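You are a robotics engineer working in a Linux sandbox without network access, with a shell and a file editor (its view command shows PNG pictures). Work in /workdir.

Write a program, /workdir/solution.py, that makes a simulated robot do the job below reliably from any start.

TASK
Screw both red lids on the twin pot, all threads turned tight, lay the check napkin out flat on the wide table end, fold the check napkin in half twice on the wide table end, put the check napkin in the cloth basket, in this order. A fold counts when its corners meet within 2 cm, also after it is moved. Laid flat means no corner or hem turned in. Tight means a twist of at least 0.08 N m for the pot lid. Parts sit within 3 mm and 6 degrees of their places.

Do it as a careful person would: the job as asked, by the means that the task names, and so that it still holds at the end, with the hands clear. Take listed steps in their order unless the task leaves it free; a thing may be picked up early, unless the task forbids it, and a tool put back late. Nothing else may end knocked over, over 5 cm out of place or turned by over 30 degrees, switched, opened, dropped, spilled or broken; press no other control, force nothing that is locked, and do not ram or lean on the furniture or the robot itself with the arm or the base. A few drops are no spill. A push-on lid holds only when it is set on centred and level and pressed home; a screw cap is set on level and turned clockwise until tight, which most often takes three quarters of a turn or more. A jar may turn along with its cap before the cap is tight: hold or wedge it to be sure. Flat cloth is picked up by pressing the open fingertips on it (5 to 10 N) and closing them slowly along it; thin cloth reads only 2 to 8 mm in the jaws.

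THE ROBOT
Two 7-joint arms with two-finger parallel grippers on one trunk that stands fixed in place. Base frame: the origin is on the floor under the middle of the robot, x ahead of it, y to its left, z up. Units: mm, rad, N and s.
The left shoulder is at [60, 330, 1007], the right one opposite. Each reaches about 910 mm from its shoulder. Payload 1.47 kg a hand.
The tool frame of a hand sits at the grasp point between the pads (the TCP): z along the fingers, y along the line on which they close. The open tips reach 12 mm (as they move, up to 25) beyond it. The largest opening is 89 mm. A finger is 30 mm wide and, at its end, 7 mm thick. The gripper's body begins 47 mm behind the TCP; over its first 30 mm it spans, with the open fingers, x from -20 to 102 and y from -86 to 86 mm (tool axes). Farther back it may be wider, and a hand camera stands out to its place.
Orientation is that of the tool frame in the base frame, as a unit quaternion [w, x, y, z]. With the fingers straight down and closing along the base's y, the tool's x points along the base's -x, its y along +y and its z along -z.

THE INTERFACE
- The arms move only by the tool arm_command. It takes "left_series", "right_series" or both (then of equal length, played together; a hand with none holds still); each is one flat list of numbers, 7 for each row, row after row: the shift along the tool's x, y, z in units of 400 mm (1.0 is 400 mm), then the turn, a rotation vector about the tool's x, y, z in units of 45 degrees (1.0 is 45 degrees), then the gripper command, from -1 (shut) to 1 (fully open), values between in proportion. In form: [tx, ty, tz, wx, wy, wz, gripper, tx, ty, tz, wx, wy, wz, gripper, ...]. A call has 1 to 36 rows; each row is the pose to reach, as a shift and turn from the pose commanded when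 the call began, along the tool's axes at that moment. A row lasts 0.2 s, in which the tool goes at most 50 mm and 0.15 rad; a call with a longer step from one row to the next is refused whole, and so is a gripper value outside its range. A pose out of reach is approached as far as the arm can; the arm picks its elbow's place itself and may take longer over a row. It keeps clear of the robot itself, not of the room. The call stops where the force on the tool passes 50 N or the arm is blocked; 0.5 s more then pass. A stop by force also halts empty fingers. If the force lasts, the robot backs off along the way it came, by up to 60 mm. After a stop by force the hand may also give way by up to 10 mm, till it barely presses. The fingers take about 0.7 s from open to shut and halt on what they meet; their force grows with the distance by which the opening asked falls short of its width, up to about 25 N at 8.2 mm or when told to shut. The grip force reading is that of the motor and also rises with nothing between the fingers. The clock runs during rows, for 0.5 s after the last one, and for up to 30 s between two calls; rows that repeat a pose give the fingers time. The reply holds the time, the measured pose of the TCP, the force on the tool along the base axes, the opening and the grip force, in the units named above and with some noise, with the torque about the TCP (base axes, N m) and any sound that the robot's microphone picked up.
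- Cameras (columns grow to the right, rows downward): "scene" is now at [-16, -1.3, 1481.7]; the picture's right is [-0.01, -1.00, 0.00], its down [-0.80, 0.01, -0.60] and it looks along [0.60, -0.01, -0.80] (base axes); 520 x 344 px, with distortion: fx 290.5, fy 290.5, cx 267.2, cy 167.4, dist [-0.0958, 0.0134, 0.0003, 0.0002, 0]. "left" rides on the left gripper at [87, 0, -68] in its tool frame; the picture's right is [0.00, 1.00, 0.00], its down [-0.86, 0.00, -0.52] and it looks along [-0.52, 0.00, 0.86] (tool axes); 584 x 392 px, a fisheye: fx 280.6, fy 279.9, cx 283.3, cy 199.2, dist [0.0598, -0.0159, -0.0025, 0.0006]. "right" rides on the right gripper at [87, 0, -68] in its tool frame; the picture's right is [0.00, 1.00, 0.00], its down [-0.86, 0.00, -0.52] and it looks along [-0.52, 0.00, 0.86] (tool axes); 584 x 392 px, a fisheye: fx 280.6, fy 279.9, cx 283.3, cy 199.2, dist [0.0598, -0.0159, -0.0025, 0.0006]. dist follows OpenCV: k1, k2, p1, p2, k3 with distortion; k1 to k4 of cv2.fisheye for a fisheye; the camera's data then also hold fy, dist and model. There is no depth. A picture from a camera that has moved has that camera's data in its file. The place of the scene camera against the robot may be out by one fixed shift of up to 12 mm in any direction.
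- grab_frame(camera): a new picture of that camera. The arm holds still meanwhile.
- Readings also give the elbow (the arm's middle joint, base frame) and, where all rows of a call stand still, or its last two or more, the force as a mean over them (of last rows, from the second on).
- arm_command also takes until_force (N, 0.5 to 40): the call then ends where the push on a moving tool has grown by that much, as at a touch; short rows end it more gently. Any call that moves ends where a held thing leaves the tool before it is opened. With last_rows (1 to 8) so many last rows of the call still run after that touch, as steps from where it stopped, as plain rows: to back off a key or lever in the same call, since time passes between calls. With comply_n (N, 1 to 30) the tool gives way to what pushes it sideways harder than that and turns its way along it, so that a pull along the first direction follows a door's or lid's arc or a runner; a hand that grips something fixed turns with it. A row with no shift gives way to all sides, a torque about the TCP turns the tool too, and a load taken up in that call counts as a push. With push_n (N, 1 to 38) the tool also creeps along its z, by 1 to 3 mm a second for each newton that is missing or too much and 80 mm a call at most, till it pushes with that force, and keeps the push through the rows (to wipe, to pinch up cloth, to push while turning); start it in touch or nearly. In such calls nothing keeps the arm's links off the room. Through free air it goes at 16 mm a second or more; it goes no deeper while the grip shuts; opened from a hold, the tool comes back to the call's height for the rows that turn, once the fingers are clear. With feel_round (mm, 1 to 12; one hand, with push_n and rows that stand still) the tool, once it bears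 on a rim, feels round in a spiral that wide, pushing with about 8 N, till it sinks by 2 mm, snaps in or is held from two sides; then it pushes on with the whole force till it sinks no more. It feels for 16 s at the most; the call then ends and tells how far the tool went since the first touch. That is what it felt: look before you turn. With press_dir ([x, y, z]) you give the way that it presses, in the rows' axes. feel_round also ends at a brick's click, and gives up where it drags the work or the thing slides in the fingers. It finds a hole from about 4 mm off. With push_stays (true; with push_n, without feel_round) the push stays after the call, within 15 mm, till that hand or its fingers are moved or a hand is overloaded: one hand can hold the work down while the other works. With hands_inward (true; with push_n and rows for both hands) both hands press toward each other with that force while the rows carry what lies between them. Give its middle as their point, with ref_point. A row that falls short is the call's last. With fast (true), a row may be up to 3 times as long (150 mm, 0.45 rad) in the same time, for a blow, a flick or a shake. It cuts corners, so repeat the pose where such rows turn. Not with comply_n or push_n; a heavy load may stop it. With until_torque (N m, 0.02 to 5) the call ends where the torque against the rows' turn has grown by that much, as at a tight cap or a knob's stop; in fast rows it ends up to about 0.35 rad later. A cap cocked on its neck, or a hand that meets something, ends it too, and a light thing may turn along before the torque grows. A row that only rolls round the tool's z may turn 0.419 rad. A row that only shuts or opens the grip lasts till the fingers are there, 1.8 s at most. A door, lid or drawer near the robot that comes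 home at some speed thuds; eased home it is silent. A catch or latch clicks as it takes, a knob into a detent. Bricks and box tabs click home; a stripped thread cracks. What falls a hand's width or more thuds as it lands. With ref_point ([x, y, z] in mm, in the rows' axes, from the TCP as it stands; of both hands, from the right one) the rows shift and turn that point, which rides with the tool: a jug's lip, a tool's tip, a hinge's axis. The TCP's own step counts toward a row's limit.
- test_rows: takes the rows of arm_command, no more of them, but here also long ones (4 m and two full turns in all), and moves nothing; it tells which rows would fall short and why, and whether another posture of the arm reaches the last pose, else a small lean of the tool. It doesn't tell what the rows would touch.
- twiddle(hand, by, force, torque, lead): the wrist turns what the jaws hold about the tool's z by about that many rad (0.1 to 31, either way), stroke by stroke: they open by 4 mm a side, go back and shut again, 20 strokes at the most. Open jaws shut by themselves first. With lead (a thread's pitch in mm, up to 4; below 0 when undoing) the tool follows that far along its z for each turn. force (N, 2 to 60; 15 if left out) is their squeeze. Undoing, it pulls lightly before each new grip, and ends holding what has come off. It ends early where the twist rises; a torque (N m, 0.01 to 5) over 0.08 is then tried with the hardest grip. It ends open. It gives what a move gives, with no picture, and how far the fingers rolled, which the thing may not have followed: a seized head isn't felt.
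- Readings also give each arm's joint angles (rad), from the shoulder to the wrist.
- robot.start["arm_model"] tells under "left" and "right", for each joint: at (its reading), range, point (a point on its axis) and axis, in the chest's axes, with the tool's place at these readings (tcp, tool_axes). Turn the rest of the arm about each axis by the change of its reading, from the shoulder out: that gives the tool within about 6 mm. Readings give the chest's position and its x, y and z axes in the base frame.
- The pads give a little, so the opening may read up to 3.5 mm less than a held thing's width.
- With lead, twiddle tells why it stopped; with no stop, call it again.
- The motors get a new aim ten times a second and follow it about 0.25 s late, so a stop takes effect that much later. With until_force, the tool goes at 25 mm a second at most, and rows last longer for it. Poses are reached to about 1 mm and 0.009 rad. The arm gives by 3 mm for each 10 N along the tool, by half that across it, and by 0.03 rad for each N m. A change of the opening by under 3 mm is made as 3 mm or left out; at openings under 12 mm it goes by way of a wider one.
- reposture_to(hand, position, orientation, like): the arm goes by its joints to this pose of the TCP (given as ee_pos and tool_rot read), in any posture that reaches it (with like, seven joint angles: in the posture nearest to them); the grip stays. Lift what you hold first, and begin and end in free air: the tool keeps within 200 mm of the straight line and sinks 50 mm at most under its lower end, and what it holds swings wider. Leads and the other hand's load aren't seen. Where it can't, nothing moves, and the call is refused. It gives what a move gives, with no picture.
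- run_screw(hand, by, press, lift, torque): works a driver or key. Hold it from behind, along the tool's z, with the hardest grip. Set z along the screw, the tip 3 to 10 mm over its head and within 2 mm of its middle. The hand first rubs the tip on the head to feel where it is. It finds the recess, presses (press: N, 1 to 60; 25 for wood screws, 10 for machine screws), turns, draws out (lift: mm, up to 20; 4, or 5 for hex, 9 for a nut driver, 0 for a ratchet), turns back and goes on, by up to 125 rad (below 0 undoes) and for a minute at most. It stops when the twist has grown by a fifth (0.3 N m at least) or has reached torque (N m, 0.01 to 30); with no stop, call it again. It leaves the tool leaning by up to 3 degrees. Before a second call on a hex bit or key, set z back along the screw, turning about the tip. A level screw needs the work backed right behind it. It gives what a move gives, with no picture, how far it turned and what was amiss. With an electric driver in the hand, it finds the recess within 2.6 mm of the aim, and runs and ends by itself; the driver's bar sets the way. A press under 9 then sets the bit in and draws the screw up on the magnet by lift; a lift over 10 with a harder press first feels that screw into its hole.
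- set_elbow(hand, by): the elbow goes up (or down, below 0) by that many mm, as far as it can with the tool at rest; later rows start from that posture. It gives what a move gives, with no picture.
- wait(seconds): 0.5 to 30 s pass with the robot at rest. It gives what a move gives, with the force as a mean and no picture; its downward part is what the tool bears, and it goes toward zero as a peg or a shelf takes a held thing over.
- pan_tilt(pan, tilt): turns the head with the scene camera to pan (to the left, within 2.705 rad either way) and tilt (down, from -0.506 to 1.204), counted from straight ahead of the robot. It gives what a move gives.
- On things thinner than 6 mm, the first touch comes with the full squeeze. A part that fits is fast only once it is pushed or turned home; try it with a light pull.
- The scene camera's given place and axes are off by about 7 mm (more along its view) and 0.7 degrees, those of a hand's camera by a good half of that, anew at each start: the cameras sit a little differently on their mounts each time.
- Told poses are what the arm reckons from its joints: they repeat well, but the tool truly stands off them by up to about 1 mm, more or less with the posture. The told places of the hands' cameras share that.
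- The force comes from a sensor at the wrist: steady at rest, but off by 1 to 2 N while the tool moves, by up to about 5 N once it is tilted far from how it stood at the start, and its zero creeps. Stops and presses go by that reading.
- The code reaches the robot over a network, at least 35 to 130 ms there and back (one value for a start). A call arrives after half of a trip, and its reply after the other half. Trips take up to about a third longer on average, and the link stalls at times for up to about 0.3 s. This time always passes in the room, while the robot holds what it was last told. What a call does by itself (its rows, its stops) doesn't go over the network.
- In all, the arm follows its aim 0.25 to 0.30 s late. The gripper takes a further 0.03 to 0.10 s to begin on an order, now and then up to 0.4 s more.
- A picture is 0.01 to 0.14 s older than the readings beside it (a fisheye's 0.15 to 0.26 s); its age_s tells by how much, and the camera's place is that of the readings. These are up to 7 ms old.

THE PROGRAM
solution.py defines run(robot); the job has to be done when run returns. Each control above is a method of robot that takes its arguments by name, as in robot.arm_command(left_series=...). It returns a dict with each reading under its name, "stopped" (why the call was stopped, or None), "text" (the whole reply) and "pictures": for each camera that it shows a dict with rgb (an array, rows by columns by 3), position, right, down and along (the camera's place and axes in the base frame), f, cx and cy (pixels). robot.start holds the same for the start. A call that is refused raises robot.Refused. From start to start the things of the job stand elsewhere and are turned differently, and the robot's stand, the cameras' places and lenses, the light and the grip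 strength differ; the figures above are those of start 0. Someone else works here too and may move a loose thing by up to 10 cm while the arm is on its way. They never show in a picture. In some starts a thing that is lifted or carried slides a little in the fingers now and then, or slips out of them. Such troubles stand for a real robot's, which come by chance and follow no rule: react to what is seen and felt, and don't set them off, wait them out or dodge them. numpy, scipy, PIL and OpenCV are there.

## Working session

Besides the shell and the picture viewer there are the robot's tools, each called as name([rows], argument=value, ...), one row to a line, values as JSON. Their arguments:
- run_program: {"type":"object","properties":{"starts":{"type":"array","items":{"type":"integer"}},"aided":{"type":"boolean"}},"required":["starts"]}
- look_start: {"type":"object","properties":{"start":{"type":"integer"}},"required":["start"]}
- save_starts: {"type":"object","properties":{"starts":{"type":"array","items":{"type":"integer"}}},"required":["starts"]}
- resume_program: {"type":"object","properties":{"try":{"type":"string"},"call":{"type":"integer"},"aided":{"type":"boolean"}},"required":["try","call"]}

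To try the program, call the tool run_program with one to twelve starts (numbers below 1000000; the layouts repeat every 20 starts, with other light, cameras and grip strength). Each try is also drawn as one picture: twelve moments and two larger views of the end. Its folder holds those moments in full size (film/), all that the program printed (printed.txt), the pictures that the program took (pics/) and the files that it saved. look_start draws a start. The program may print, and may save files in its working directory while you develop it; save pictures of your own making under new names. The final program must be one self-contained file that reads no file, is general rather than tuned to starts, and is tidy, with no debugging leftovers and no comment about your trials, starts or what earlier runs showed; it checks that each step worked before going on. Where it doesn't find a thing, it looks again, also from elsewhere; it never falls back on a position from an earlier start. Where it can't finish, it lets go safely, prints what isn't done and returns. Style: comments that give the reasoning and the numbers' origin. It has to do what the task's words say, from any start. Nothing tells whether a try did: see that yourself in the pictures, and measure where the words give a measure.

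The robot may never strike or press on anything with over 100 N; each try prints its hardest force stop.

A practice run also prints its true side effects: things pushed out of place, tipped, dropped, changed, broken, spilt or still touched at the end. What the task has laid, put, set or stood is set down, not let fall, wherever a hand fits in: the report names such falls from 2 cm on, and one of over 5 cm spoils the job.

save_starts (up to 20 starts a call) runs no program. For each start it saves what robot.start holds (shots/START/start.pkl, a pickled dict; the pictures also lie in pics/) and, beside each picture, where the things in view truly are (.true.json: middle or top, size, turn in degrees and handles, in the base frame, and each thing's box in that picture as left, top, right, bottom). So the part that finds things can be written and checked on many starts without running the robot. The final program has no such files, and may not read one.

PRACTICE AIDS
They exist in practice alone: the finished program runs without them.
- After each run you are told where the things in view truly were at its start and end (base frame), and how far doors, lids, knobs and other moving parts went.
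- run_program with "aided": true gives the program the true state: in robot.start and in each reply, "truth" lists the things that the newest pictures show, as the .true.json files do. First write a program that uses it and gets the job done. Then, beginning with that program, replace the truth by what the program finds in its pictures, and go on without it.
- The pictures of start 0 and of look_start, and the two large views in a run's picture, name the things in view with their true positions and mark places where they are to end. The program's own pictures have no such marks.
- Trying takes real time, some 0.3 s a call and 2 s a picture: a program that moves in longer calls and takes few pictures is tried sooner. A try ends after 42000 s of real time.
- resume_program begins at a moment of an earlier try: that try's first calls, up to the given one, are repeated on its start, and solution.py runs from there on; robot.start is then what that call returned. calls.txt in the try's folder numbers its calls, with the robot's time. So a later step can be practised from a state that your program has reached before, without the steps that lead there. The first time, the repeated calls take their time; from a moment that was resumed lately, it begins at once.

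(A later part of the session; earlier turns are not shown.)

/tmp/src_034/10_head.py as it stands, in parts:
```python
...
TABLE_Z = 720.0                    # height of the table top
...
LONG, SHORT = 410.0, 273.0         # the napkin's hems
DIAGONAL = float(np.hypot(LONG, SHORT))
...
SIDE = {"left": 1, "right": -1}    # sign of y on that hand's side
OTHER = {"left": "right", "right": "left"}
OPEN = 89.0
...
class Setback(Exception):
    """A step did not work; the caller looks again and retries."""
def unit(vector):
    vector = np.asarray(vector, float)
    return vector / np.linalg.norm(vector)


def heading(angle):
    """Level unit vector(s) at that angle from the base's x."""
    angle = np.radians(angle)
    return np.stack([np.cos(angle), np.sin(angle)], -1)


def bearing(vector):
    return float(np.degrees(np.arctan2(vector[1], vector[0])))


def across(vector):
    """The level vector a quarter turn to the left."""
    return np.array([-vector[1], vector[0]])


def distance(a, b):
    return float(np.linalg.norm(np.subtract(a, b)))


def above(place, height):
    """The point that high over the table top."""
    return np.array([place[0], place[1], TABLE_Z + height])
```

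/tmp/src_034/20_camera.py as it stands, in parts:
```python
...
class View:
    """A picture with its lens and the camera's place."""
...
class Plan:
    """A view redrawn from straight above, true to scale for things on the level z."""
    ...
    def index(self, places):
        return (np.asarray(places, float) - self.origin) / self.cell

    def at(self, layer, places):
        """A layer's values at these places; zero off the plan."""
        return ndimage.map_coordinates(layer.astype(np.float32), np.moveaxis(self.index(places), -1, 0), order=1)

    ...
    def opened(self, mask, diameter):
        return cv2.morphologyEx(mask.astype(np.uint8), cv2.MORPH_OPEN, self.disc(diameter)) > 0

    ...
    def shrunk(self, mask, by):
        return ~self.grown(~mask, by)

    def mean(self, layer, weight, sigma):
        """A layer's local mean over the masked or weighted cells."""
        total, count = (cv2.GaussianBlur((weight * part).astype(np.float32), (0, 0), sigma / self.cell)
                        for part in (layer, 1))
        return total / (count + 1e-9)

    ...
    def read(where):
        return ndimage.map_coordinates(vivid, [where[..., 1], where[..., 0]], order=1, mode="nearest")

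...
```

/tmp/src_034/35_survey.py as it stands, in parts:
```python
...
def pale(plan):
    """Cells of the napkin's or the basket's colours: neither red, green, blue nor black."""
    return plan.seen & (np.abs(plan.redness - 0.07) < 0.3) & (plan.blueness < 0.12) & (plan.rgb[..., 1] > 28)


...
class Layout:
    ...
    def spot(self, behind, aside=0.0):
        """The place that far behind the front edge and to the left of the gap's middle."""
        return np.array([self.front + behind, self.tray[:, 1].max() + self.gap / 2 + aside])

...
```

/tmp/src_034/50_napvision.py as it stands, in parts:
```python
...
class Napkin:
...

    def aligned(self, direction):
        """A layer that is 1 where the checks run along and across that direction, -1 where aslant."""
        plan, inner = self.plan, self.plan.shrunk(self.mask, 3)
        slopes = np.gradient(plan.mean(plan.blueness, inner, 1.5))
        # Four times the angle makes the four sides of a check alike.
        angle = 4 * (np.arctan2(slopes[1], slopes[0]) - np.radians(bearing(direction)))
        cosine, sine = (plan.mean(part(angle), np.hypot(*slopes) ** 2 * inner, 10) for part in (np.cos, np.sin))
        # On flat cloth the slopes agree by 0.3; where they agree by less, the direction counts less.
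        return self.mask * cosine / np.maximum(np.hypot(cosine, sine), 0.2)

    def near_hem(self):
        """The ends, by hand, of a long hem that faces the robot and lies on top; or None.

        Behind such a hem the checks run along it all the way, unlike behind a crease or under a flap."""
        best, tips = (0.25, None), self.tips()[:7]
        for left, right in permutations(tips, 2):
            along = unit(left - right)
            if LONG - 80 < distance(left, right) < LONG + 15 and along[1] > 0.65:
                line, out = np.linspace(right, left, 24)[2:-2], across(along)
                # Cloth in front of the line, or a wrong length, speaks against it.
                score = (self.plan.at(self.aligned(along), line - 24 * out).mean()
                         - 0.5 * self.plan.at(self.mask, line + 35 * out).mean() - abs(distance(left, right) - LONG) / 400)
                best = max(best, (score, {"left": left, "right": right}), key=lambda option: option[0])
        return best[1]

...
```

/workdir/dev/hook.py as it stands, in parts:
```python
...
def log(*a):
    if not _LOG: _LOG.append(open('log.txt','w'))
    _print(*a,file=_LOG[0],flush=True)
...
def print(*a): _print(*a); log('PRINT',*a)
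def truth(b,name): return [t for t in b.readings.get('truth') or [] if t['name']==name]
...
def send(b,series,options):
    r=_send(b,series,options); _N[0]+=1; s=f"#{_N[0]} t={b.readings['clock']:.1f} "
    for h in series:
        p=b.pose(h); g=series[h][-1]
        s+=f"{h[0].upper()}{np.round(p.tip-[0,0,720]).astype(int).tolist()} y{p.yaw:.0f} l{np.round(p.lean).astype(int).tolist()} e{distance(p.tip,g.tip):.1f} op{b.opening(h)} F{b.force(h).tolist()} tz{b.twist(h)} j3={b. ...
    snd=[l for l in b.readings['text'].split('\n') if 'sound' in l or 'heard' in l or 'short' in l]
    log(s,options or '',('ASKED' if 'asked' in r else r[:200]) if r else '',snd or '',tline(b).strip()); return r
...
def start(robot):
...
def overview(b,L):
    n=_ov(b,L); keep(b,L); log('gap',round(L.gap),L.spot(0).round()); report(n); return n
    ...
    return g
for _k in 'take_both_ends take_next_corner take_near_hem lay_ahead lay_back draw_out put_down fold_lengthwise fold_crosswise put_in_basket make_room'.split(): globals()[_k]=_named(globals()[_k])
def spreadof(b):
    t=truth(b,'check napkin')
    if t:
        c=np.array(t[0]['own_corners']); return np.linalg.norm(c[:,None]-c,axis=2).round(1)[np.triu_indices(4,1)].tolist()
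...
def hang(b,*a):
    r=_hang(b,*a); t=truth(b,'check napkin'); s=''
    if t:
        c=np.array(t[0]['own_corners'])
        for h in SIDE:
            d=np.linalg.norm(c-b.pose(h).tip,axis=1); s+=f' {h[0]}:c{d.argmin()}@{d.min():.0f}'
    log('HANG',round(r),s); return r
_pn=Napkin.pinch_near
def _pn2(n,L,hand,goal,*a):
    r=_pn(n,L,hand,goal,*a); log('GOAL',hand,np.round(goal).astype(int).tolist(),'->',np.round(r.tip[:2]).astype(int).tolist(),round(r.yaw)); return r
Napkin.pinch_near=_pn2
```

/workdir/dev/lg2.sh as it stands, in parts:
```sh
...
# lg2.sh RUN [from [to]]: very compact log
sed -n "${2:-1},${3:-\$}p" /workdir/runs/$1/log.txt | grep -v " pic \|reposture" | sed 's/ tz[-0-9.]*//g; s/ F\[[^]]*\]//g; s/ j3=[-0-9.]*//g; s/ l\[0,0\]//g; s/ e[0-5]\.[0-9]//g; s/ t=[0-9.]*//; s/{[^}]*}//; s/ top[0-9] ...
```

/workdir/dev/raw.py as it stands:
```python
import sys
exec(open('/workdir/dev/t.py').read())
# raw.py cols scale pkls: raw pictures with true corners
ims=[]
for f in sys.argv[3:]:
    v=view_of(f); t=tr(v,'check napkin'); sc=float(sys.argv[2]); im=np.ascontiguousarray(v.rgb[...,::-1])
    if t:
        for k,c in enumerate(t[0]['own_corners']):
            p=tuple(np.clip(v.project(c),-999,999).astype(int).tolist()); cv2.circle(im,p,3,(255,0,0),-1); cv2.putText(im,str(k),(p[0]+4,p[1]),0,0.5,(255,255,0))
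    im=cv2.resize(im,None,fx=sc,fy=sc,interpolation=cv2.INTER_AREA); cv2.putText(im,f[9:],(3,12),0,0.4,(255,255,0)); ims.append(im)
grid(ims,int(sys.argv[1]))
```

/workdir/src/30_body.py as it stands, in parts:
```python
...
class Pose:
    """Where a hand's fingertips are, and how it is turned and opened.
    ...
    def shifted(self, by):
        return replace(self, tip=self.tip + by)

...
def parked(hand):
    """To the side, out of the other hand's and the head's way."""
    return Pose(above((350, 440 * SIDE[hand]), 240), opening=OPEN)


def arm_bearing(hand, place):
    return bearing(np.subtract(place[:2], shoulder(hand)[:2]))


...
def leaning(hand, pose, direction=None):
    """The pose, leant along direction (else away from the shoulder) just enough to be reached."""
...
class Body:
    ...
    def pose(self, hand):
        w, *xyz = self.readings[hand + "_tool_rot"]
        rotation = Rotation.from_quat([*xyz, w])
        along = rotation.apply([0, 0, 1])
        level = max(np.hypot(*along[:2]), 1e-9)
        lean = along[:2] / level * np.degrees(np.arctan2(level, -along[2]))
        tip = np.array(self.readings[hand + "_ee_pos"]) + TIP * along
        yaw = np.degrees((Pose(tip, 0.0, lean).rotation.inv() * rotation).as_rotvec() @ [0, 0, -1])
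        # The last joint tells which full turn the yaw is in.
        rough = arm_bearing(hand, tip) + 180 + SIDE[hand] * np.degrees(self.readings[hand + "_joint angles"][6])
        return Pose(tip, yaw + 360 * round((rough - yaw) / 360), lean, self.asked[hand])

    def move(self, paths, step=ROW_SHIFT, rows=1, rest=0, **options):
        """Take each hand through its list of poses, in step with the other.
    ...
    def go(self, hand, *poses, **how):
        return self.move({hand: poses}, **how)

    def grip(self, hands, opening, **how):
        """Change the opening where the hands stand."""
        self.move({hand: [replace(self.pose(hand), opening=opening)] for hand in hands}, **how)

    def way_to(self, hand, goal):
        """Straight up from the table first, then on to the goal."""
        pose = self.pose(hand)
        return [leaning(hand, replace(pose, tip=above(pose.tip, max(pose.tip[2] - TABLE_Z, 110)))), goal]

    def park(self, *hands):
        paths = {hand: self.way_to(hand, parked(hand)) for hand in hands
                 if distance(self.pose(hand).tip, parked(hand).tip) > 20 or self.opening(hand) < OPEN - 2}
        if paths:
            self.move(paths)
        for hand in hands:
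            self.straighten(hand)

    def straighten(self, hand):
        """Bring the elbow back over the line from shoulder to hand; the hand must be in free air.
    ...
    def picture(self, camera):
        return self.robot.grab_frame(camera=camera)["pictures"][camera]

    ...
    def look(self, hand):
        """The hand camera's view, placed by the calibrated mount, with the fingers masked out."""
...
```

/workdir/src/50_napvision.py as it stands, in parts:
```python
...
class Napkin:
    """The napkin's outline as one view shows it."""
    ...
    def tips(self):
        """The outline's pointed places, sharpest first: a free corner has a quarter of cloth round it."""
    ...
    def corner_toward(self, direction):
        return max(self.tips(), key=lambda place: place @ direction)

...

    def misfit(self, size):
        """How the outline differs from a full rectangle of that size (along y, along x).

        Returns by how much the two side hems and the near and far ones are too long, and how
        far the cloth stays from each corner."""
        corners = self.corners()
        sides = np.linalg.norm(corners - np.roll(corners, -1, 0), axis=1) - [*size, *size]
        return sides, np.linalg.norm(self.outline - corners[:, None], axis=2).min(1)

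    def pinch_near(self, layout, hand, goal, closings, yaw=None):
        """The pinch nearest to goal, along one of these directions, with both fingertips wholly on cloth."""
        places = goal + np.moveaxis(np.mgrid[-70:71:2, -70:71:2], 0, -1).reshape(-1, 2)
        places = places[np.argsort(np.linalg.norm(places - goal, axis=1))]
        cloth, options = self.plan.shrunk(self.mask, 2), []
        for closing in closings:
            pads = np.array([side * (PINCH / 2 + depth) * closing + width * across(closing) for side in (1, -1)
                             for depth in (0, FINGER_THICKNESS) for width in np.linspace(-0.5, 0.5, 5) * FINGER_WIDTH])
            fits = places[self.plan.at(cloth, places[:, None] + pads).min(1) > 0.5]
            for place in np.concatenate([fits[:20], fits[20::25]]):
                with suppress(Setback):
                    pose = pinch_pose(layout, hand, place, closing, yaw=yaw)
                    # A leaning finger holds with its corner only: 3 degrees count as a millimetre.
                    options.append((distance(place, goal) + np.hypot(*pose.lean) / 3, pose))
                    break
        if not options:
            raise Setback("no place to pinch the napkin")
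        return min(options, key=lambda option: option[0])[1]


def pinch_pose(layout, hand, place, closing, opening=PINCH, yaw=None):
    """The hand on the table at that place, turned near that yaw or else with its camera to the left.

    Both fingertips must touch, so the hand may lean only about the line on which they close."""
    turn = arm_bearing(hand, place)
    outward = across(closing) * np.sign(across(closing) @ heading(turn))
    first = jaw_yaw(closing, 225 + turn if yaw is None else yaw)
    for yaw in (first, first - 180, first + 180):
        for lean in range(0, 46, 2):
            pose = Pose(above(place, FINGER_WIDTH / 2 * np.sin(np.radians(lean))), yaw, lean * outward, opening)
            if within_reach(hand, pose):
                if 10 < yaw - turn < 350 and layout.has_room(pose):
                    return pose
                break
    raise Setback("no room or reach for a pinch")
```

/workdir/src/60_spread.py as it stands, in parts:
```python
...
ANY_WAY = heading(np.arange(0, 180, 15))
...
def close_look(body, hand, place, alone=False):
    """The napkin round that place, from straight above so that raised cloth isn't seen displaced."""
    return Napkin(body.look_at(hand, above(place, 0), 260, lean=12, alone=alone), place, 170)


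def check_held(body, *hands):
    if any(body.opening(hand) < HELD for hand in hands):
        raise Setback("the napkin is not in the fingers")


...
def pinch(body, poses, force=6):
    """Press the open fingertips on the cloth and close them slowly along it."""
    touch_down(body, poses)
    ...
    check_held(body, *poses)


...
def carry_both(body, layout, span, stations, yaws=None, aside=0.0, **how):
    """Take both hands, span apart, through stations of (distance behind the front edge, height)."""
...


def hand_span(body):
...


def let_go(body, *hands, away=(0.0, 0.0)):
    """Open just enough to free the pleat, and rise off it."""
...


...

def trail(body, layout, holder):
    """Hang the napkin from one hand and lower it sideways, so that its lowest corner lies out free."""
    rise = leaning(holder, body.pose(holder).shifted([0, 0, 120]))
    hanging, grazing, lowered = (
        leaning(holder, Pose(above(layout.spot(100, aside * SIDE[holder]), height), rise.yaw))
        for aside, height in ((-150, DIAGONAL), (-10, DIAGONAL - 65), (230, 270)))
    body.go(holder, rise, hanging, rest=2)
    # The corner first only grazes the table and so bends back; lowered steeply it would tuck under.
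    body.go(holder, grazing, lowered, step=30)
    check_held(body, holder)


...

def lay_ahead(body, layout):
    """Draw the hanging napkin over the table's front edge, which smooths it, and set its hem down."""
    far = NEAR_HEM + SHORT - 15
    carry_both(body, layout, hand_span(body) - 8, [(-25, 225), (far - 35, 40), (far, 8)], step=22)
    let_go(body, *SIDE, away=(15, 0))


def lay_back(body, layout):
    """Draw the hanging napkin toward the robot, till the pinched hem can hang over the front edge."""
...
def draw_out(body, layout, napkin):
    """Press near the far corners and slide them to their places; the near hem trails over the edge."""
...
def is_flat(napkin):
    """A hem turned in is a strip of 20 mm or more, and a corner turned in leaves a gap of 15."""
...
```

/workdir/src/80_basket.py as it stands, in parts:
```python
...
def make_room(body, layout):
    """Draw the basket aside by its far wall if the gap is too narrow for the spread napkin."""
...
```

View /workdir/runs/035_start24/film.png

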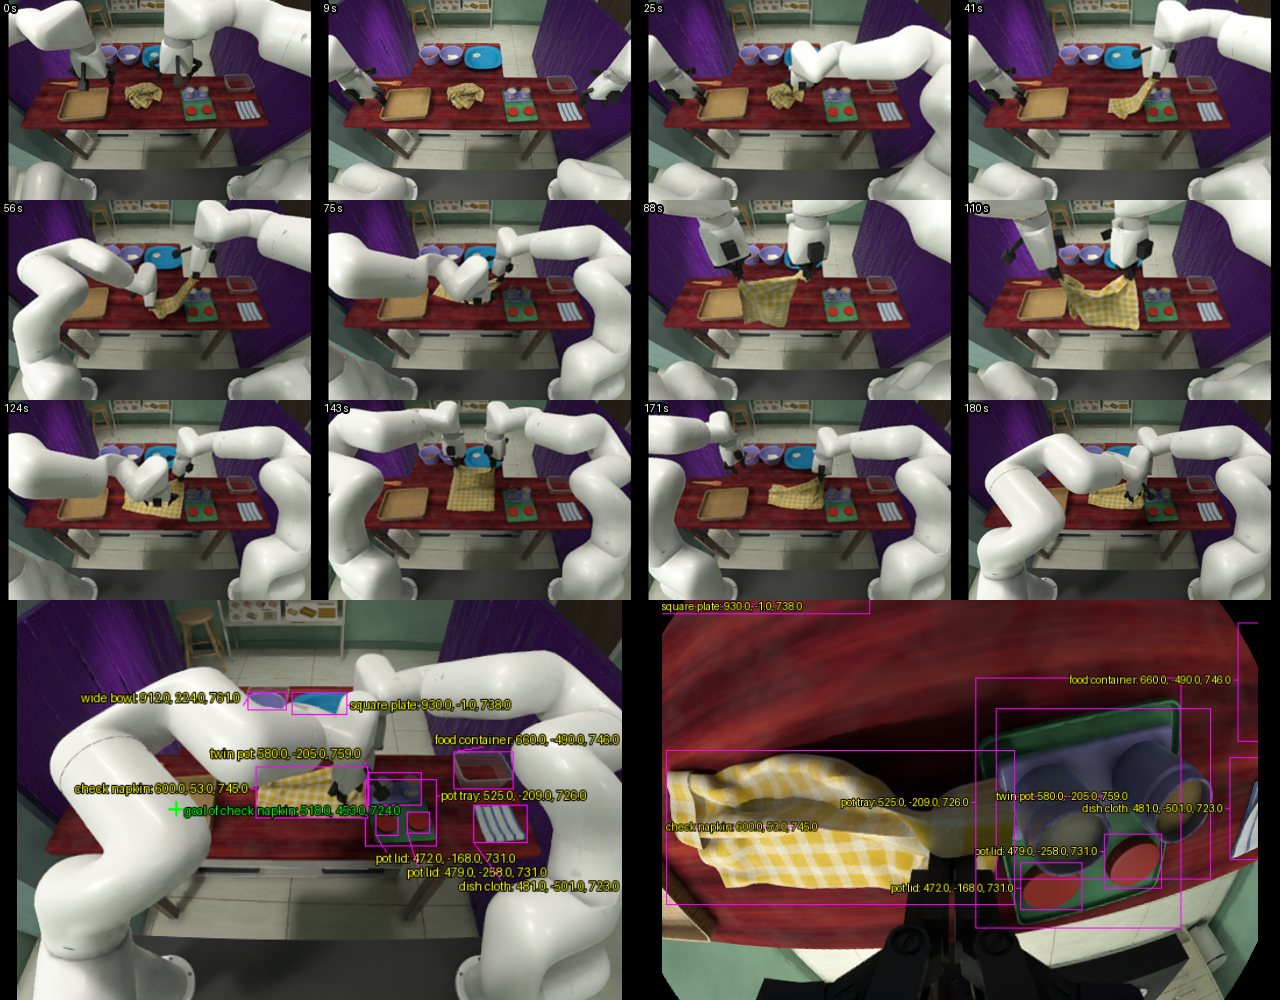

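```bash
cd /workdir && cp -r src /tmp/src_035 && python3 - <<'E'
p='/workdir/src/60_spread.py'; s=open(p).read()
i=s.index("def trail("); j=s.index("def lay_ahead")
s=s[:i]+'''def hang(body, layout, behind, height, yaws=None):
    """Hang the napkin taut between the hands; returns how far apart they then are."""
    poses = {hand: body.pose(hand) for hand in SIDE}
    # Unless told otherwise the hands turn as the line between them does, so that the cloth isn't twisted.
    turn = 90 - bearing(poses["left"].tip - poses["right"].tip)
    yaws = {hand: np.clip(pose.yaw + turn, 70, 290) for hand, pose in poses.items()} | (yaws or {})
    carry_both(body, layout, hand_span(body) - 10, [(150, max(height, 220)), (behind, height)], yaws, step=35)
    carry_both(body, layout, DIAGONAL, [(behind, height)], step=5, until_force=1.5)
    return hand_span(body)


def pinch_tip(body, layout, hand, near, choose, closings, yaw=None):
    """Pinch the tip that choose picks from a close look near that place.

    With one fingertip on more layers than the other a pinch fails; it is then tried another way."""
    for attempt in range(3):
        napkin = close_look(body, hand, near)
        near = choose(napkin)
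        pose = napkin.pinch_near(layout, hand, near, closings, yaw, margin=2 + 4 * attempt)
        with suppress(Setback):
            return pinch(body, {hand: pose})
        let_go(body, hand)
        closings = heading(pose.yaw + np.arange(-45, 46, 15))
    raise Setback("the pinch takes no cloth")


def catch_lowest(body, layout, holder):
    """Hang the napkin from one hand, over the table, and shut the other on its lowest corner."""
    free = OTHER[holder]
    place, toward = layout.spot(max(100, 620 - layout.front)), heading(-65 * SIDE[free])

    def level(tip, back, aside=0):
        return Pose(tip + [*aside * across(toward) - back * toward, 0], 180 + bearing(toward), 88 * toward, OPEN)

    held = body.pose(holder)
    body.move({holder: [leaning(holder, held.shifted([0, 0, 60])),
                        leaning(holder, Pose(above(place, 620), np.clip(held.yaw, 90, 270)))],
               free: body.way_to(free, parked(free))}, step=35)
    body.straighten(free)
    views = []
    for aside in (-110, 110):
        body.go(free, level(above(place, 200), 150, aside * SIDE[free]), rest=3)
        views.append(body.look(free))
    corner = lowest_corner(views, place)
    body.go(free, level(corner, 110), step=35)
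    body.go(free, level(corner, -25), step=20)
    body.grip([free], 0, rows=5)
    check_held(body, holder, free)


def take_diagonal(body, layout, tip):
    """From a pinch near that place, end with two opposite corners stretched between the hands.

    What hangs lowest is always a corner, and from a corner it is the opposite one."""
    holder = "left" if tip[1] > layout.spot(0)[1] else "right"
    body.park(OTHER[holder])
    pinch_tip(body, layout, holder, tip, lambda napkin: min(napkin.tips(), key=lambda place: distance(place, tip)), ANY_WAY)
    for corners in range(1, 5):
        catch_lowest(body, layout, holder)
        # A caught corner leaves the jaws on the camera's side, which so must face the other hand.
        span = hang(body, layout, 150, 400, {hand: 180 - 90 * side for hand, side in SIDE.items()})
        if corners > 1 and span > DIAGONAL - 95:
            return
        body.grip([holder], OPEN)
        holder = OTHER[holder]
    raise Setback("found no two opposite corners")


def take_long_hem(body, layout):
    """Lay the stretched diagonal down, and move one hand on to the corner of the upper half.

    Drawn over the front edge, the two free corners come last and so lie out flat."""
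    carry_both(body, layout, hand_span(body) - 15, [(-60, 290), (-60, 110), (230, 95)], step=25, rest=2)
    flaps = Napkin(View(body.picture("scene")), layout.spot(130), (170, 280))
    corners = {hand: flaps.corner_toward(heading(180 - 35 * side)) for hand, side in SIDE.items()}
    hems = {hand: unit(body.pose(OTHER[hand]).tip[:2] - corner) for hand, corner in corners.items()}
    # Where the halves overlap, the checks run along the upper one's hems.
    overlap = np.mean(list(corners.values()), 0) + np.array([[x, y] for x in (80, 95, 110) for y in (-30, 0, 30)])
    hand = max(SIDE, key=lambda hand: flaps.plan.at(flaps.aligned(hems[hand]), overlap).mean())
    let_go(body, hand)
    pinch_tip(body, layout, hand, corners[hand], lambda napkin: napkin.corner_toward(heading(180 - 35 * SIDE[hand])),
              heading(bearing(hems[hand]) + np.array([90, 80, 100, 70, 110])), bearing(hems[hand]))
    # Each grip lies 15 to 45 mm in from its corner.
    if not LONG - 100 < hang(body, layout, 245, SHORT + 20, {OTHER[hand]: 180 + 90 * SIDE[hand]}) < LONG:
        raise Setback("the hands hold no long hem")


def take_near_hem(body, layout, napkin):
    """Pinch the two near corners of a napkin that is spread already."""
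    ends = dict(zip(("left", "right"), napkin.corners()))
    along = unit(ends["left"] - ends["right"])
    square = heading(bearing(across(along)) + np.array([0, -10, 10]))
    pinch(body, {hand: napkin.pinch_near(layout, hand, end, square, 180 + 90 * SIDE[hand]) for hand, end in ends.items()})


'''+s[j:]
open(p,'w').write(s)

old=open('/tmp/src_034/50_napvision.py').read()
al=old[old.index("    def aligned"):old.index("    def near_hem")]
p='/workdir/src/50_napvision.py'; s=open(p).read()
s=s.replace("    def misfit",al+"    def misfit")
s=s.replace("def pinch_near(self, layout, hand, goal, closings, yaw=None):","def pinch_near(self, layout, hand, goal, closings, yaw=None, margin=2):")
s=s.replace("self.plan.shrunk(self.mask, 2), []","self.plan.shrunk(self.mask, margin), []")
s=s.replace("def pinch_pose(",'''def lowest_corner(views, place):
    """A point some 25 mm up the lowest corner of the napkin that hangs over that place.

    The napkin is where all views show yellow; this is tried level by level."""
    points = []
    for z in TABLE_Z + np.arange(90, 380, 3):
        plans = [Plan(view, place, 110, z, 2.0) for view in views]
        yellow = plans[0].opened(np.all([pale(plan) & (plan.blueness < -0.45) for plan in plans], 0), 4)
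        points += [(*point, z) for point in plans[0].xy[yellow]]
    if len(points) < 100:
        raise Setback("the hanging napkin is not in view")
    points = np.array(points)
    return points[np.linalg.norm(points - points[:15].mean(0), axis=1) < 32].mean(0)


def pinch_pose(''')
open(p,'w').write(s)

p='/workdir/src/30_body.py'; s=open(p).read()
s=s.replace('''        # The last joint tells which full turn the yaw is in.
        rough = arm_bearing(hand, tip) + 180 + SIDE[hand] * np.degrees(self.readings[hand + "_joint angles"][6])
''','''        # The joints that roll the forearm and the tool tell which full turn the yaw is in.
        joints = np.degrees(self.readings[hand + "_joint angles"])
        rough = arm_bearing(hand, tip) + 180 + SIDE[hand] * joints[6]
''') if False else s
open(p,'w').write(s)
p='/workdir/dev/hook.py'; s=open(p).read()
s=s.replace("'take_both_ends take_next_corner take_near_hem","'take_diagonal catch_lowest take_long_hem take_near_hem")
s=s.replace("def _pn2(n,L,hand,goal,*a):\n    r=_pn(n,L,hand,goal,*a)","def _pn2(n,L,hand,goal,*a,**k):\n    r=_pn(n,L,hand,goal,*a,**k)")
s=s.replace("j3={b.readings[h+'_joint angles'][2]:.1f} ","j={np.round(b.readings[h+'_joint angles'],1).tolist()} ")
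s+='''_lc=lowest_corner
def lowest_corner(*a):
    r=_lc(*a); log('LOWEST',np.round(r).astype(int).tolist()); return r
'''
open(p,'w').write(s)
E
sed -i 's/s\/ j3=\[-0-9.\]\*\/\/g/s\/ j=\\[[^]]*\\]\/\/g/' dev/lg2.sh; cat dev/lg2.sh
cat > dev/c2.py <<'E'
def run(robot):
    global OVERHANG
    b,L=start(robot)
    OVERHANG=[15,30,45][int(abs(robot.start['left_ee_pos'][0])*10)%3]; print('overhang',OVERHANG)
    try:
        n=overview(b,L); make_room(b,L)
        take_diagonal(b,L,n.tips()[0]); take_long_hem(b,L); lay_back(b,L); draw_out(b,L,overview(b,L))
        n=overview(b,L); print('flat?',is_flat(n),b.readings['clock'],truth(b,'check napkin')[0]['lies_open'],spreadof(b))
    except Setback as e: print('SETBACK',e)
    print(b.readings['clock'],round(_time.time()-_T0))
E
dev/build.sh dev/hook.py dev/c2.py
```

```text
#!/bin/bash
# lg2.sh RUN [from [to]]: very compact log
sed -n "${2:-1},${3:-\$}p" /workdir/runs/$1/log.txt | grep -v " pic \|reposture" | sed 's/ tz[-0-9.]*//g; s/ F\[[^]]*\]//g; s/ j=\[[^]]*\]//g; s/ l\[0,0\]//g; s/ e[0-5]\.[0-9]//g; s/ t=[0-9.]*//; s/{[^}]*}//; s/ top[0-9]*//; s/  */ /g' | awk '{ i=index($0,"|"); if(i){ t=substr($0,i); if(t==last) $0=substr($0,1,i-1); last=t }; print }' | cut -c1-200
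```

run_program(starts=[41,42,45,36], aided=true)

```text
start 41: the program crashed; ended at 68 s after 25 calls; force stops 0; side effects: cover cloth is still touched; picture: runs/036_start41/film.png
truly, at the start (base frame, mm): twin pot middle [733.0, -419.0, 759.0], turned -90.0 degrees; pot lid middle [627.0, -375.0, 731.0], turned -90.0 degrees; pot lid middle [628.0, -465.0, 731.0], turned -90.0 degrees; check napkin middle [731.0, -79.0, 739.0], its own corners [[668.0, -26.0, 724.0], [710.0, -160.0, 731.0], [683.0, -190.0, 738.0], [775.0, -6.0, 721.0]], 30% lying open; wide table end top [715.0, -100.0, 720.0], turned 90.0 degrees; cloth basket top [667.0, 238.0, 724.0], turned -89.0 degrees; cloth basket middle [667.0, 238.0, 737.0], turned -89.0 degrees
truly, at the end (base frame, mm): twin pot middle [733.0, -419.0, 759.0], turned -90.0 degrees; pot lid middle [627.0, -375.0, 731.0], turned -90.0 degrees; pot lid middle [628.0, -465.0, 731.0], turned -90.0 degrees; check napkin middle [604.0, -136.0, 1165.0], its own corners [[604.0, -81.0, 1357.0], [564.0, -96.0, 1015.0], [658.0, -115.0, 934.0], [639.0, -122.0, 1193.0]], 8% lying open; wide table end top [715.0, -100.0, 720.0], turned 90.0 degrees; cloth basket top [667.0, 238.0, 724.0], turned -89.0 degrees; pot tray middle [678.0, -420.0, 726.0], turned -90.0 degrees; dish cloth middle [631.0, -701.0, 723.0], its own corners [[694.0, -757.0, 721.0], [695.0, -750.0, 723.0], [692.0, -750.0, 724.0], [689.0, -755.0, 725.0]], 27% lying open; food container middle [810.0, -690.0, 746.0], turned 94.0 degrees
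overhang 30
solution.py:981: RuntimeWarning: Mean of empty slice.
  return points[np.linalg.norm(points - points[:15].mean(0), axis=1) < 32].mean(0)
  ret = um.true_divide(
solution.py:1463: RuntimeWarning: invalid value encountered in cast
  r=_lc(*a); log('LOWEST',np.round(r).astype(int).tolist()); return r
Traceback (most recent call last):
  File "solution.py", line 1470, in run
    take_diagonal(b,L,n.tips()[0]); take_long_hem(b,L); lay_back(b,L); draw_out(b,L,overview(b,L))
    ~~~~~~~~~~~~~^^^^^^^^^^^^^^^^^
  File "solution.py", line 1436, in g
    log('>>',f.__name__); return f(*a,**k)
                                 ~^^^^^^^^
  File "solution.py", line 1155, in take_diagonal
    catch_lowest(body, layout, holder)
    ~~~~~~~~~~~~^^^^^^^^^^^^^^^^^^^^^^
  File "solution.py", line 1436, in g
    log('>>',f.__name__); return f(*a,**k)
                                 ~^^^^^^^^
  File "solution.py", line 1141, in catch_lowest
    body.go(free, level(corner, 110), step=35)
    ~~~~~~~^^^^^^^^^^^^^^^^^^^^^^^^^^^^^^^^^^^
  File "solution.py", line 409, in go
    return self.move({hand: poses}, **how)
           ~~~~~~~~~^^^^^^^^^^^^^^^^^^^^^^
  File "solution.py", line 364, in move
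    count = max(rows, *(self.rows_needed(last[hand], goals[hand], step) for hand in paths))
  File "solution.py", line 364, in <genexpr>
    count = max(rows, *(self.rows_needed(last[hand], goals[hand], step) for hand in paths))
                        ~~~~~~~~~~~~~~~~^^^^^^^^^^^^^^^^^^^^^^^^^^^^^^^
  File "solution.py", line 384, in rows_needed
    return int(np.ceil(max(shift / step, turn)))
ValueError: cannot convert float NaN to integer

start 42: the program ran to its end; ended at 145 s after 48 calls; force stops 0; side effects: cover cloth is still touched; picture: runs/036_start42/film.png
truly, at the start (base frame, mm): twin pot middle [538.0, -239.0, 759.0], turned -95.0 degrees; pot lid middle [438.0, -185.0, 731.0], turned -95.0 degrees; pot lid middle [429.0, -274.0, 731.0], turned -95.0 degrees; check napkin middle [531.0, 70.0, 739.0], its own corners [[468.0, 124.0, 724.0], [510.0, -10.0, 731.0], [483.0, -41.0, 738.0], [575.0, 144.0, 721.0]], 30% lying open; wide table end top [515.0, 50.0, 720.0], turned 90.0 degrees; cloth basket top [478.0, 393.0, 724.0], turned -101.0 degrees; cloth basket middle [478.0, 393.0, 737.0], turned -101.0 degrees; pot tray middle [483.0, -234.0, 726.0], turned -95.0 degrees; pastry brush middle [645.0, 590.0, 726.0], turned -94.0 degrees
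truly, at the end (base frame, mm): twin pot middle [538.0, -239.0, 759.0], turned -95.0 degrees; pot lid middle [438.0, -185.0, 731.0], turned -95.0 degrees; pot lid middle [429.0, -274.0, 731.0], turned -95.0 degrees; check napkin middle [579.0, 68.0, 873.0], its own corners [[534.0, 191.0, 721.0], [556.0, 156.0, 987.0], [578.0, -59.0, 1019.0], [524.0, -33.0, 732.0]], 14% lying open; wide table end top [515.0, 50.0, 720.0], turned 90.0 degrees; cloth basket top [483.0, 423.0, 724.0], turned -101.0 degrees; pot tray middle [483.0, -234.0, 726.0], turned -95.0 degrees; wide bowl middle [862.0, 173.0, 761.0], turned 90.0 degrees; cloth basket middle [483.0, 423.0, 737.0], turned -101.0 degrees; square plate middle [880.0, -51.0, 738.0], turned 90.0 degrees; ribbed bowl middle [870.0, 329.0, 761.0], turned 90.0 degrees
overhang 15
SETBACK the hands hold no long hem
145.2 936

start 45: the program ran to its end; ended at 118 s after 38 calls; force stops 0; side effects: cover cloth is still touched; picture: runs/036_start45/film.png
truly, at the start (base frame, mm): twin pot middle [594.0, -239.0, 759.0], turned -90.0 degrees; pot lid middle [489.0, -194.0, 731.0], turned -90.0 degrees; pot lid middle [489.0, -284.0, 731.0], turned -90.0 degrees; check napkin middle [581.0, 70.0, 739.0], its own corners [[518.0, 124.0, 724.0], [560.0, -10.0, 731.0], [533.0, -41.0, 738.0], [625.0, 144.0, 721.0]], 30% lying open; wide table end top [565.0, 50.0, 720.0], turned 90.0 degrees; cloth basket top [500.0, 425.0, 724.0], turned -94.0 degrees; pot tray middle [539.0, -239.0, 726.0], turned -90.0 degrees; cloth basket middle [500.0, 425.0, 737.0], turned -94.0 degrees
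truly, at the end (base frame, mm): twin pot middle [594.0, -239.0, 759.0], turned -90.0 degrees; pot lid middle [489.0, -194.0, 731.0], turned -90.0 degrees; pot lid middle [489.0, -284.0, 731.0], turned -90.0 degrees; check napkin middle [599.0, 48.0, 743.0], its own corners [[600.0, 287.0, 731.0], [518.0, -55.0, 731.0], [597.0, -172.0, 810.0], [536.0, 156.0, 729.0]], 29% lying open; wide table end top [565.0, 50.0, 720.0], turned 90.0 degrees; cloth basket top [500.0, 425.0, 724.0], turned -94.0 degrees; pot tray middle [539.0, -239.0, 726.0], turned -90.0 degrees; cloth basket middle [500.0, 425.0, 737.0], turned -94.0 degrees; square plate middle [930.0, -51.0, 738.0], turned 90.0 degrees; food container middle [660.0, -540.0, 746.0], turned 94.0 degrees; peanut roll middle [971.0, -4.0, 729.0], turned 123.0 degrees; peanut roll middle [980.0, 3.0, 729.0], turned 123.0 degrees; dish cloth middle [481.0, -551.0, 723.0], its own corners [[544.0, -607.0, 721.0], [545.0, -600.0, 723.0], [542.0, -600.0, 724.0], [539.0, -605.0, 725.0]], 27% lying open; wide bowl middle [912.0, 174.0, 761.0], turned 90.0 degrees
overhang 30
SETBACK no place to pinch the napkin
118.3 745

start 36: the program ran to its end; ended at 114 s after 38 calls; force stops 0; side effects: cover cloth is still touched; picture: runs/036_start36/film.png
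truly, at the start (base frame, mm): twin pot middle [533.0, -192.0, 759.0], turned -86.0 degrees; pot lid middle [425.0, -155.0, 731.0], turned -86.0 degrees; pot lid middle [432.0, -245.0, 731.0], turned -86.0 degrees; check napkin middle [531.0, 120.0, 739.0], its own corners [[468.0, 174.0, 724.0], [510.0, 40.0, 731.0], [483.0, 9.0, 738.0], [575.0, 194.0, 721.0]], 30% lying open; wide table end top [515.0, 100.0, 720.0], turned 90.0 degrees; cloth basket top [443.0, 497.0, 724.0], turned -91.0 degrees; pot tray middle [478.0, -197.0, 726.0], turned -86.0 degrees; cloth basket middle [443.0, 497.0, 737.0], turned -91.0 degrees
truly, at the end (base frame, mm): twin pot middle [533.0, -192.0, 759.0], turned -86.0 degrees; pot lid middle [425.0, -155.0, 731.0], turned -86.0 degrees; pot lid middle [432.0, -245.0, 731.0], turned -86.0 degrees; check napkin middle [558.0, 87.0, 757.0], its own corners [[542.0, 322.0, 721.0], [517.0, -3.0, 728.0], [563.0, -128.0, 859.0], [489.0, 195.0, 729.0]], 24% lying open; wide table end top [515.0, 100.0, 720.0], turned 90.0 degrees; cloth basket top [443.0, 497.0, 724.0], turned -91.0 degrees; pot tray middle [478.0, -197.0, 726.0], turned -86.0 degrees; cloth basket middle [443.0, 497.0, 737.0], turned -91.0 degrees; square plate middle [880.0, -1.0, 738.0], turned 90.0 degrees; peanut roll middle [921.0, 46.0, 729.0], turned 123.0 degrees; peanut roll middle [930.0, 53.0, 729.0], turned 123.0 degrees; food container middle [610.0, -490.0, 746.0], turned 94.0 degrees; wide bowl middle [862.0, 223.0, 761.0], turned 90.0 degrees
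overhang 30
SETBACK no place to pinch the napkin
113.7 656
```

```bash
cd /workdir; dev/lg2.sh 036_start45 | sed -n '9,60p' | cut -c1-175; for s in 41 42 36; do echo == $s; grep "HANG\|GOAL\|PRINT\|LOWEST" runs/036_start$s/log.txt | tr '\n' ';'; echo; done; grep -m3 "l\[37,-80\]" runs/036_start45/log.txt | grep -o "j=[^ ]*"
```

```text
GOAL right [532, -41] -> [562, -19] 330
#9 R[562,-18,5] y330 op31.7 | [[518,124,724],[563,-3,721],[533,-38,721],[625,144,721]] o0.3
#10 R[564,-17,3] y330 l[0,1] op2.9 | [[518,124,725],[560,-11,720],[542,-22,721],[625,144,721]] o0.29
>> catch_lowest
#11 R[620,76,615] y270 l[40,29] e6.3 op2.4 L[350,440,240] y180 op88.8 | [[679,75,888],[602,65,1127],[625,98,1329],[607,73,975]] o0.08
#12 L[457,161,200] y115 l[38,-80] op88.8 | [[678,69,888],[598,63,1128],[625,98,1329],[589,73,975]] o0.09
#14 L[656,254,200] y115 l[37,-80] op88.8 | [[677,69,888],[598,63,1127],[624,98,1329],[589,74,975]] o0.09
LOWEST [701, -20, 935]
#16 L[655,80,214] y115 l[37,-80] op88.8 | [[677,69,887],[598,63,1127],[624,98,1329],[589,73,974]] o0.08
#17 L[712,-43,214] y115 l[37,-80] op88.8 | [[705,14,892],[605,54,1126],[624,98,1329],[606,59,973]] o0.1
#18 L[711,-44,215] y115 l[37,-80] op1.6 | [[689,7,891],[604,55,1126],[624,98,1329],[592,65,973]] o0.09
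#19 L[527,278,400] y90 op1.6 R[528,-135,400] y270 op2.4 | [[519,290,1182],[504,-46,972],[514,-117,1112],[533,146,977]] o0.18
#20 L[526,280,399] y90 e38.0 op1.6 R[528,-137,399] y270 e37.0 op2.4 ASKED | [[519,290,1182],[507,-46,970],[517,-120,1108],[513,147,978]] o0.18
HANG 418 l:c0@65 r:c2@23
#21 R[529,-138,400] y270 op88.3 | [[520,282,1184],[517,322,792],[512,187,721],[596,280,951]] o0.12
>> catch_lowest
#22 L[620,73,620] y90 l[36,-17] op1.6 R[349,-441,241] y180 op88.3 | [[578,91,1386],[579,52,1004],[670,43,925],[683,59,1175]] o0.09
#23 R[455,-17,200] y245 l[37,80] op88.3 | [[578,91,1386],[576,75,1005],[666,57,924],[682,69,1175]] o0.08
#25 R[656,-110,199] y245 l[37,80] op88.3 | [[578,91,1386],[576,74,1005],[665,57,924],[681,69,1175]] o0.08
LOWEST [668, 57, 951]
#27 R[622,-42,232] y245 l[37,80] op88.3 
#28 R[679,80,230] y245 l[37,80] op88.3 | [[578,91,1386],[574,77,1006],[673,68,926],[683,71,1176]] o0.08
#29 R[679,80,231] y245 l[37,80] op1.9 | [[578,91,1386],[574,75,1005],[671,92,935],[682,69,1175]] o0.08
#30 L[531,264,401] y90 op1.6 R[530,-120,399] y270 op1.9 | [[524,263,1184],[526,-59,969],[517,-136,1113],[533,184,944]] o0.25
#31 L[530,308,400] y90 e10.1 op1.6 R[530,-165,399] y270 e9.7 op1.9 ASKED | [[523,308,1185],[518,-35,974],[518,-180,1113],[522,173,978]] o0.18
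HANG 473 l:c0@65 r:c2@21
>> take_long_hem
#32 L[612,301,95] y90 op1.6 R[610,-157,96] y270 op1.9 | [[604,300,879],[527,-36,731],[597,-172,810],[532,180,729]] o0.26
#34 L[611,301,95] y90 op46.4 | [[600,287,731],[518,-55,731],[597,-172,810],[536,156,729]] o0.29
#35 L[611,301,154] y90 op46.4 
#36 L[496,158,152] y180 l[12,0] op88.8 
PRINT SETBACK no place to pinch the napkin
PRINT 118.3 745
== 41
PRINT overhang 30;GOAL right [683, -190] -> [713, -168] 150;LOWEST [714, -144, 936];HANG 473  l:c0@44 r:c2@22;LOWEST [-9223372036854775808, -9223372036854775808, -9223372036854775808];
== 42
PRINT overhang 15;GOAL right [482, -41] -> [510, -21] 330;LOWEST [666, 62, 969];HANG 378  l:c0@50 r:c2@24;LOWEST [611, 83, 997];HANG 431  l:c0@49 r:c2@29;GOAL left [454, -10] -> [484, -6] 128;HANG 181  l:c1@23 r:c2@29;PRINT SETBACK the hands hold no long hem;PRINT 145.2 936;
== 36
PRINT overhang 30;GOAL right [483, 12] -> [513, 32] 330;LOWEST [634, 56, 912];HANG 432  l:c0@49 r:c2@25;LOWEST [561, 129, 974];HANG 454  l:c0@51 r:c2@61;PRINT SETBACK no place to pinch the napkin;PRINT 113.7 656;
j=[1.7,-1.6,-1.7,2.0,0.1,0.5,-1.8]
j=[2.1,-1.6,-1.7,2.2,0.1,0.1,-1.8]
j=[2.5,-1.7,-1.6,1.8,0.1,-0.0,-1.8]
```

View /workdir/runs/036_start45/film.png

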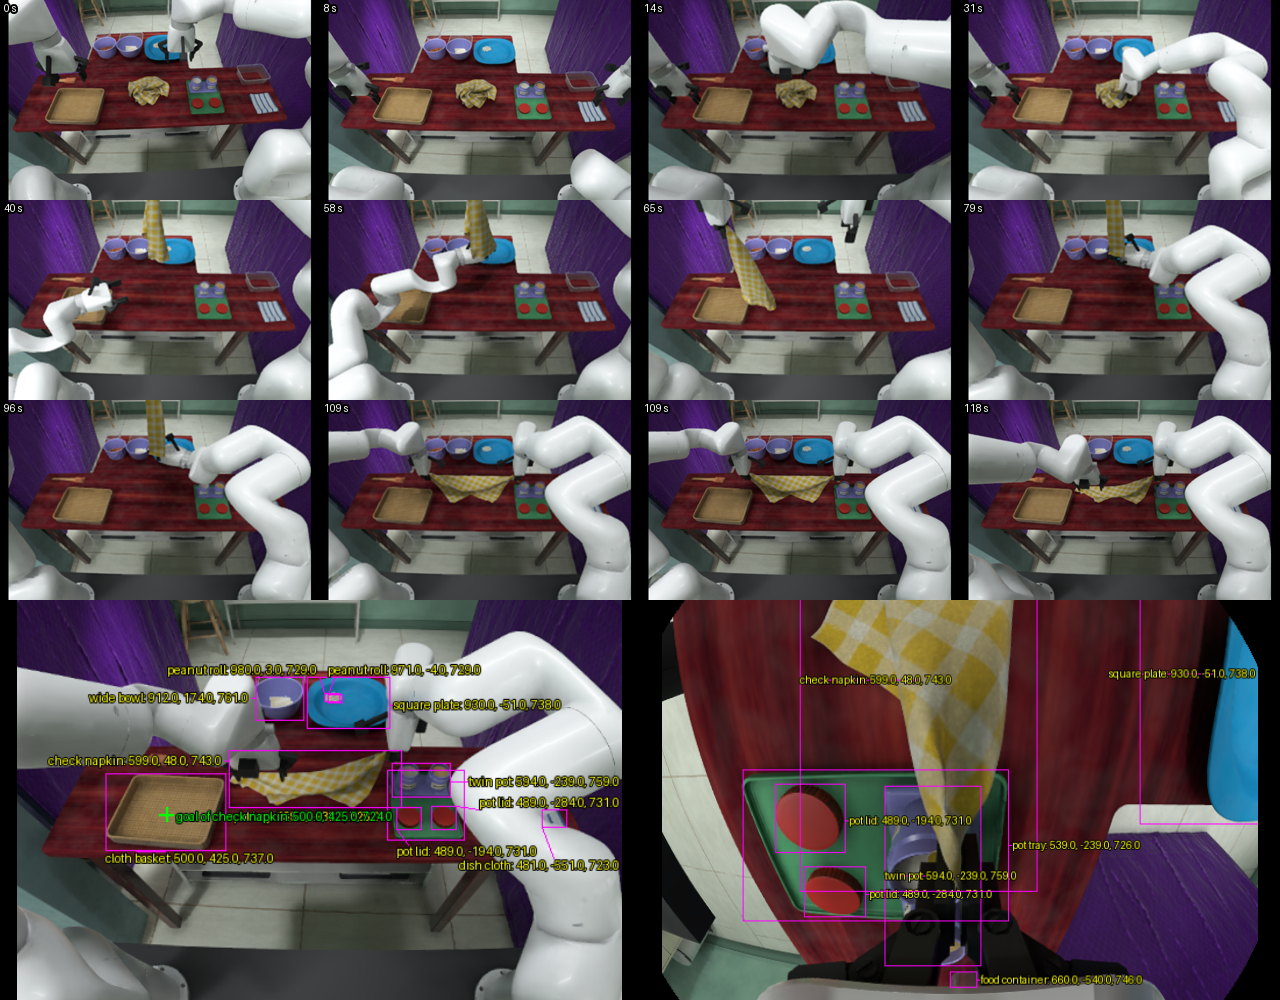

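```bash
cd /workdir && F=""; for s in 41 42 45 36; do for n in $(grep -B4 "^LOWEST" runs/036_start$s/log.txt | grep " pic " | sed 's/#\([0-9]*\).*/\1/'); do F="$F $(ls runs/036_start$s/v0${n}_*.pkl)"; done; done; echo $F > /tmp/side.txt; python3 dev/raw.py 4 0.62 $F
```

```text
(no output)
```

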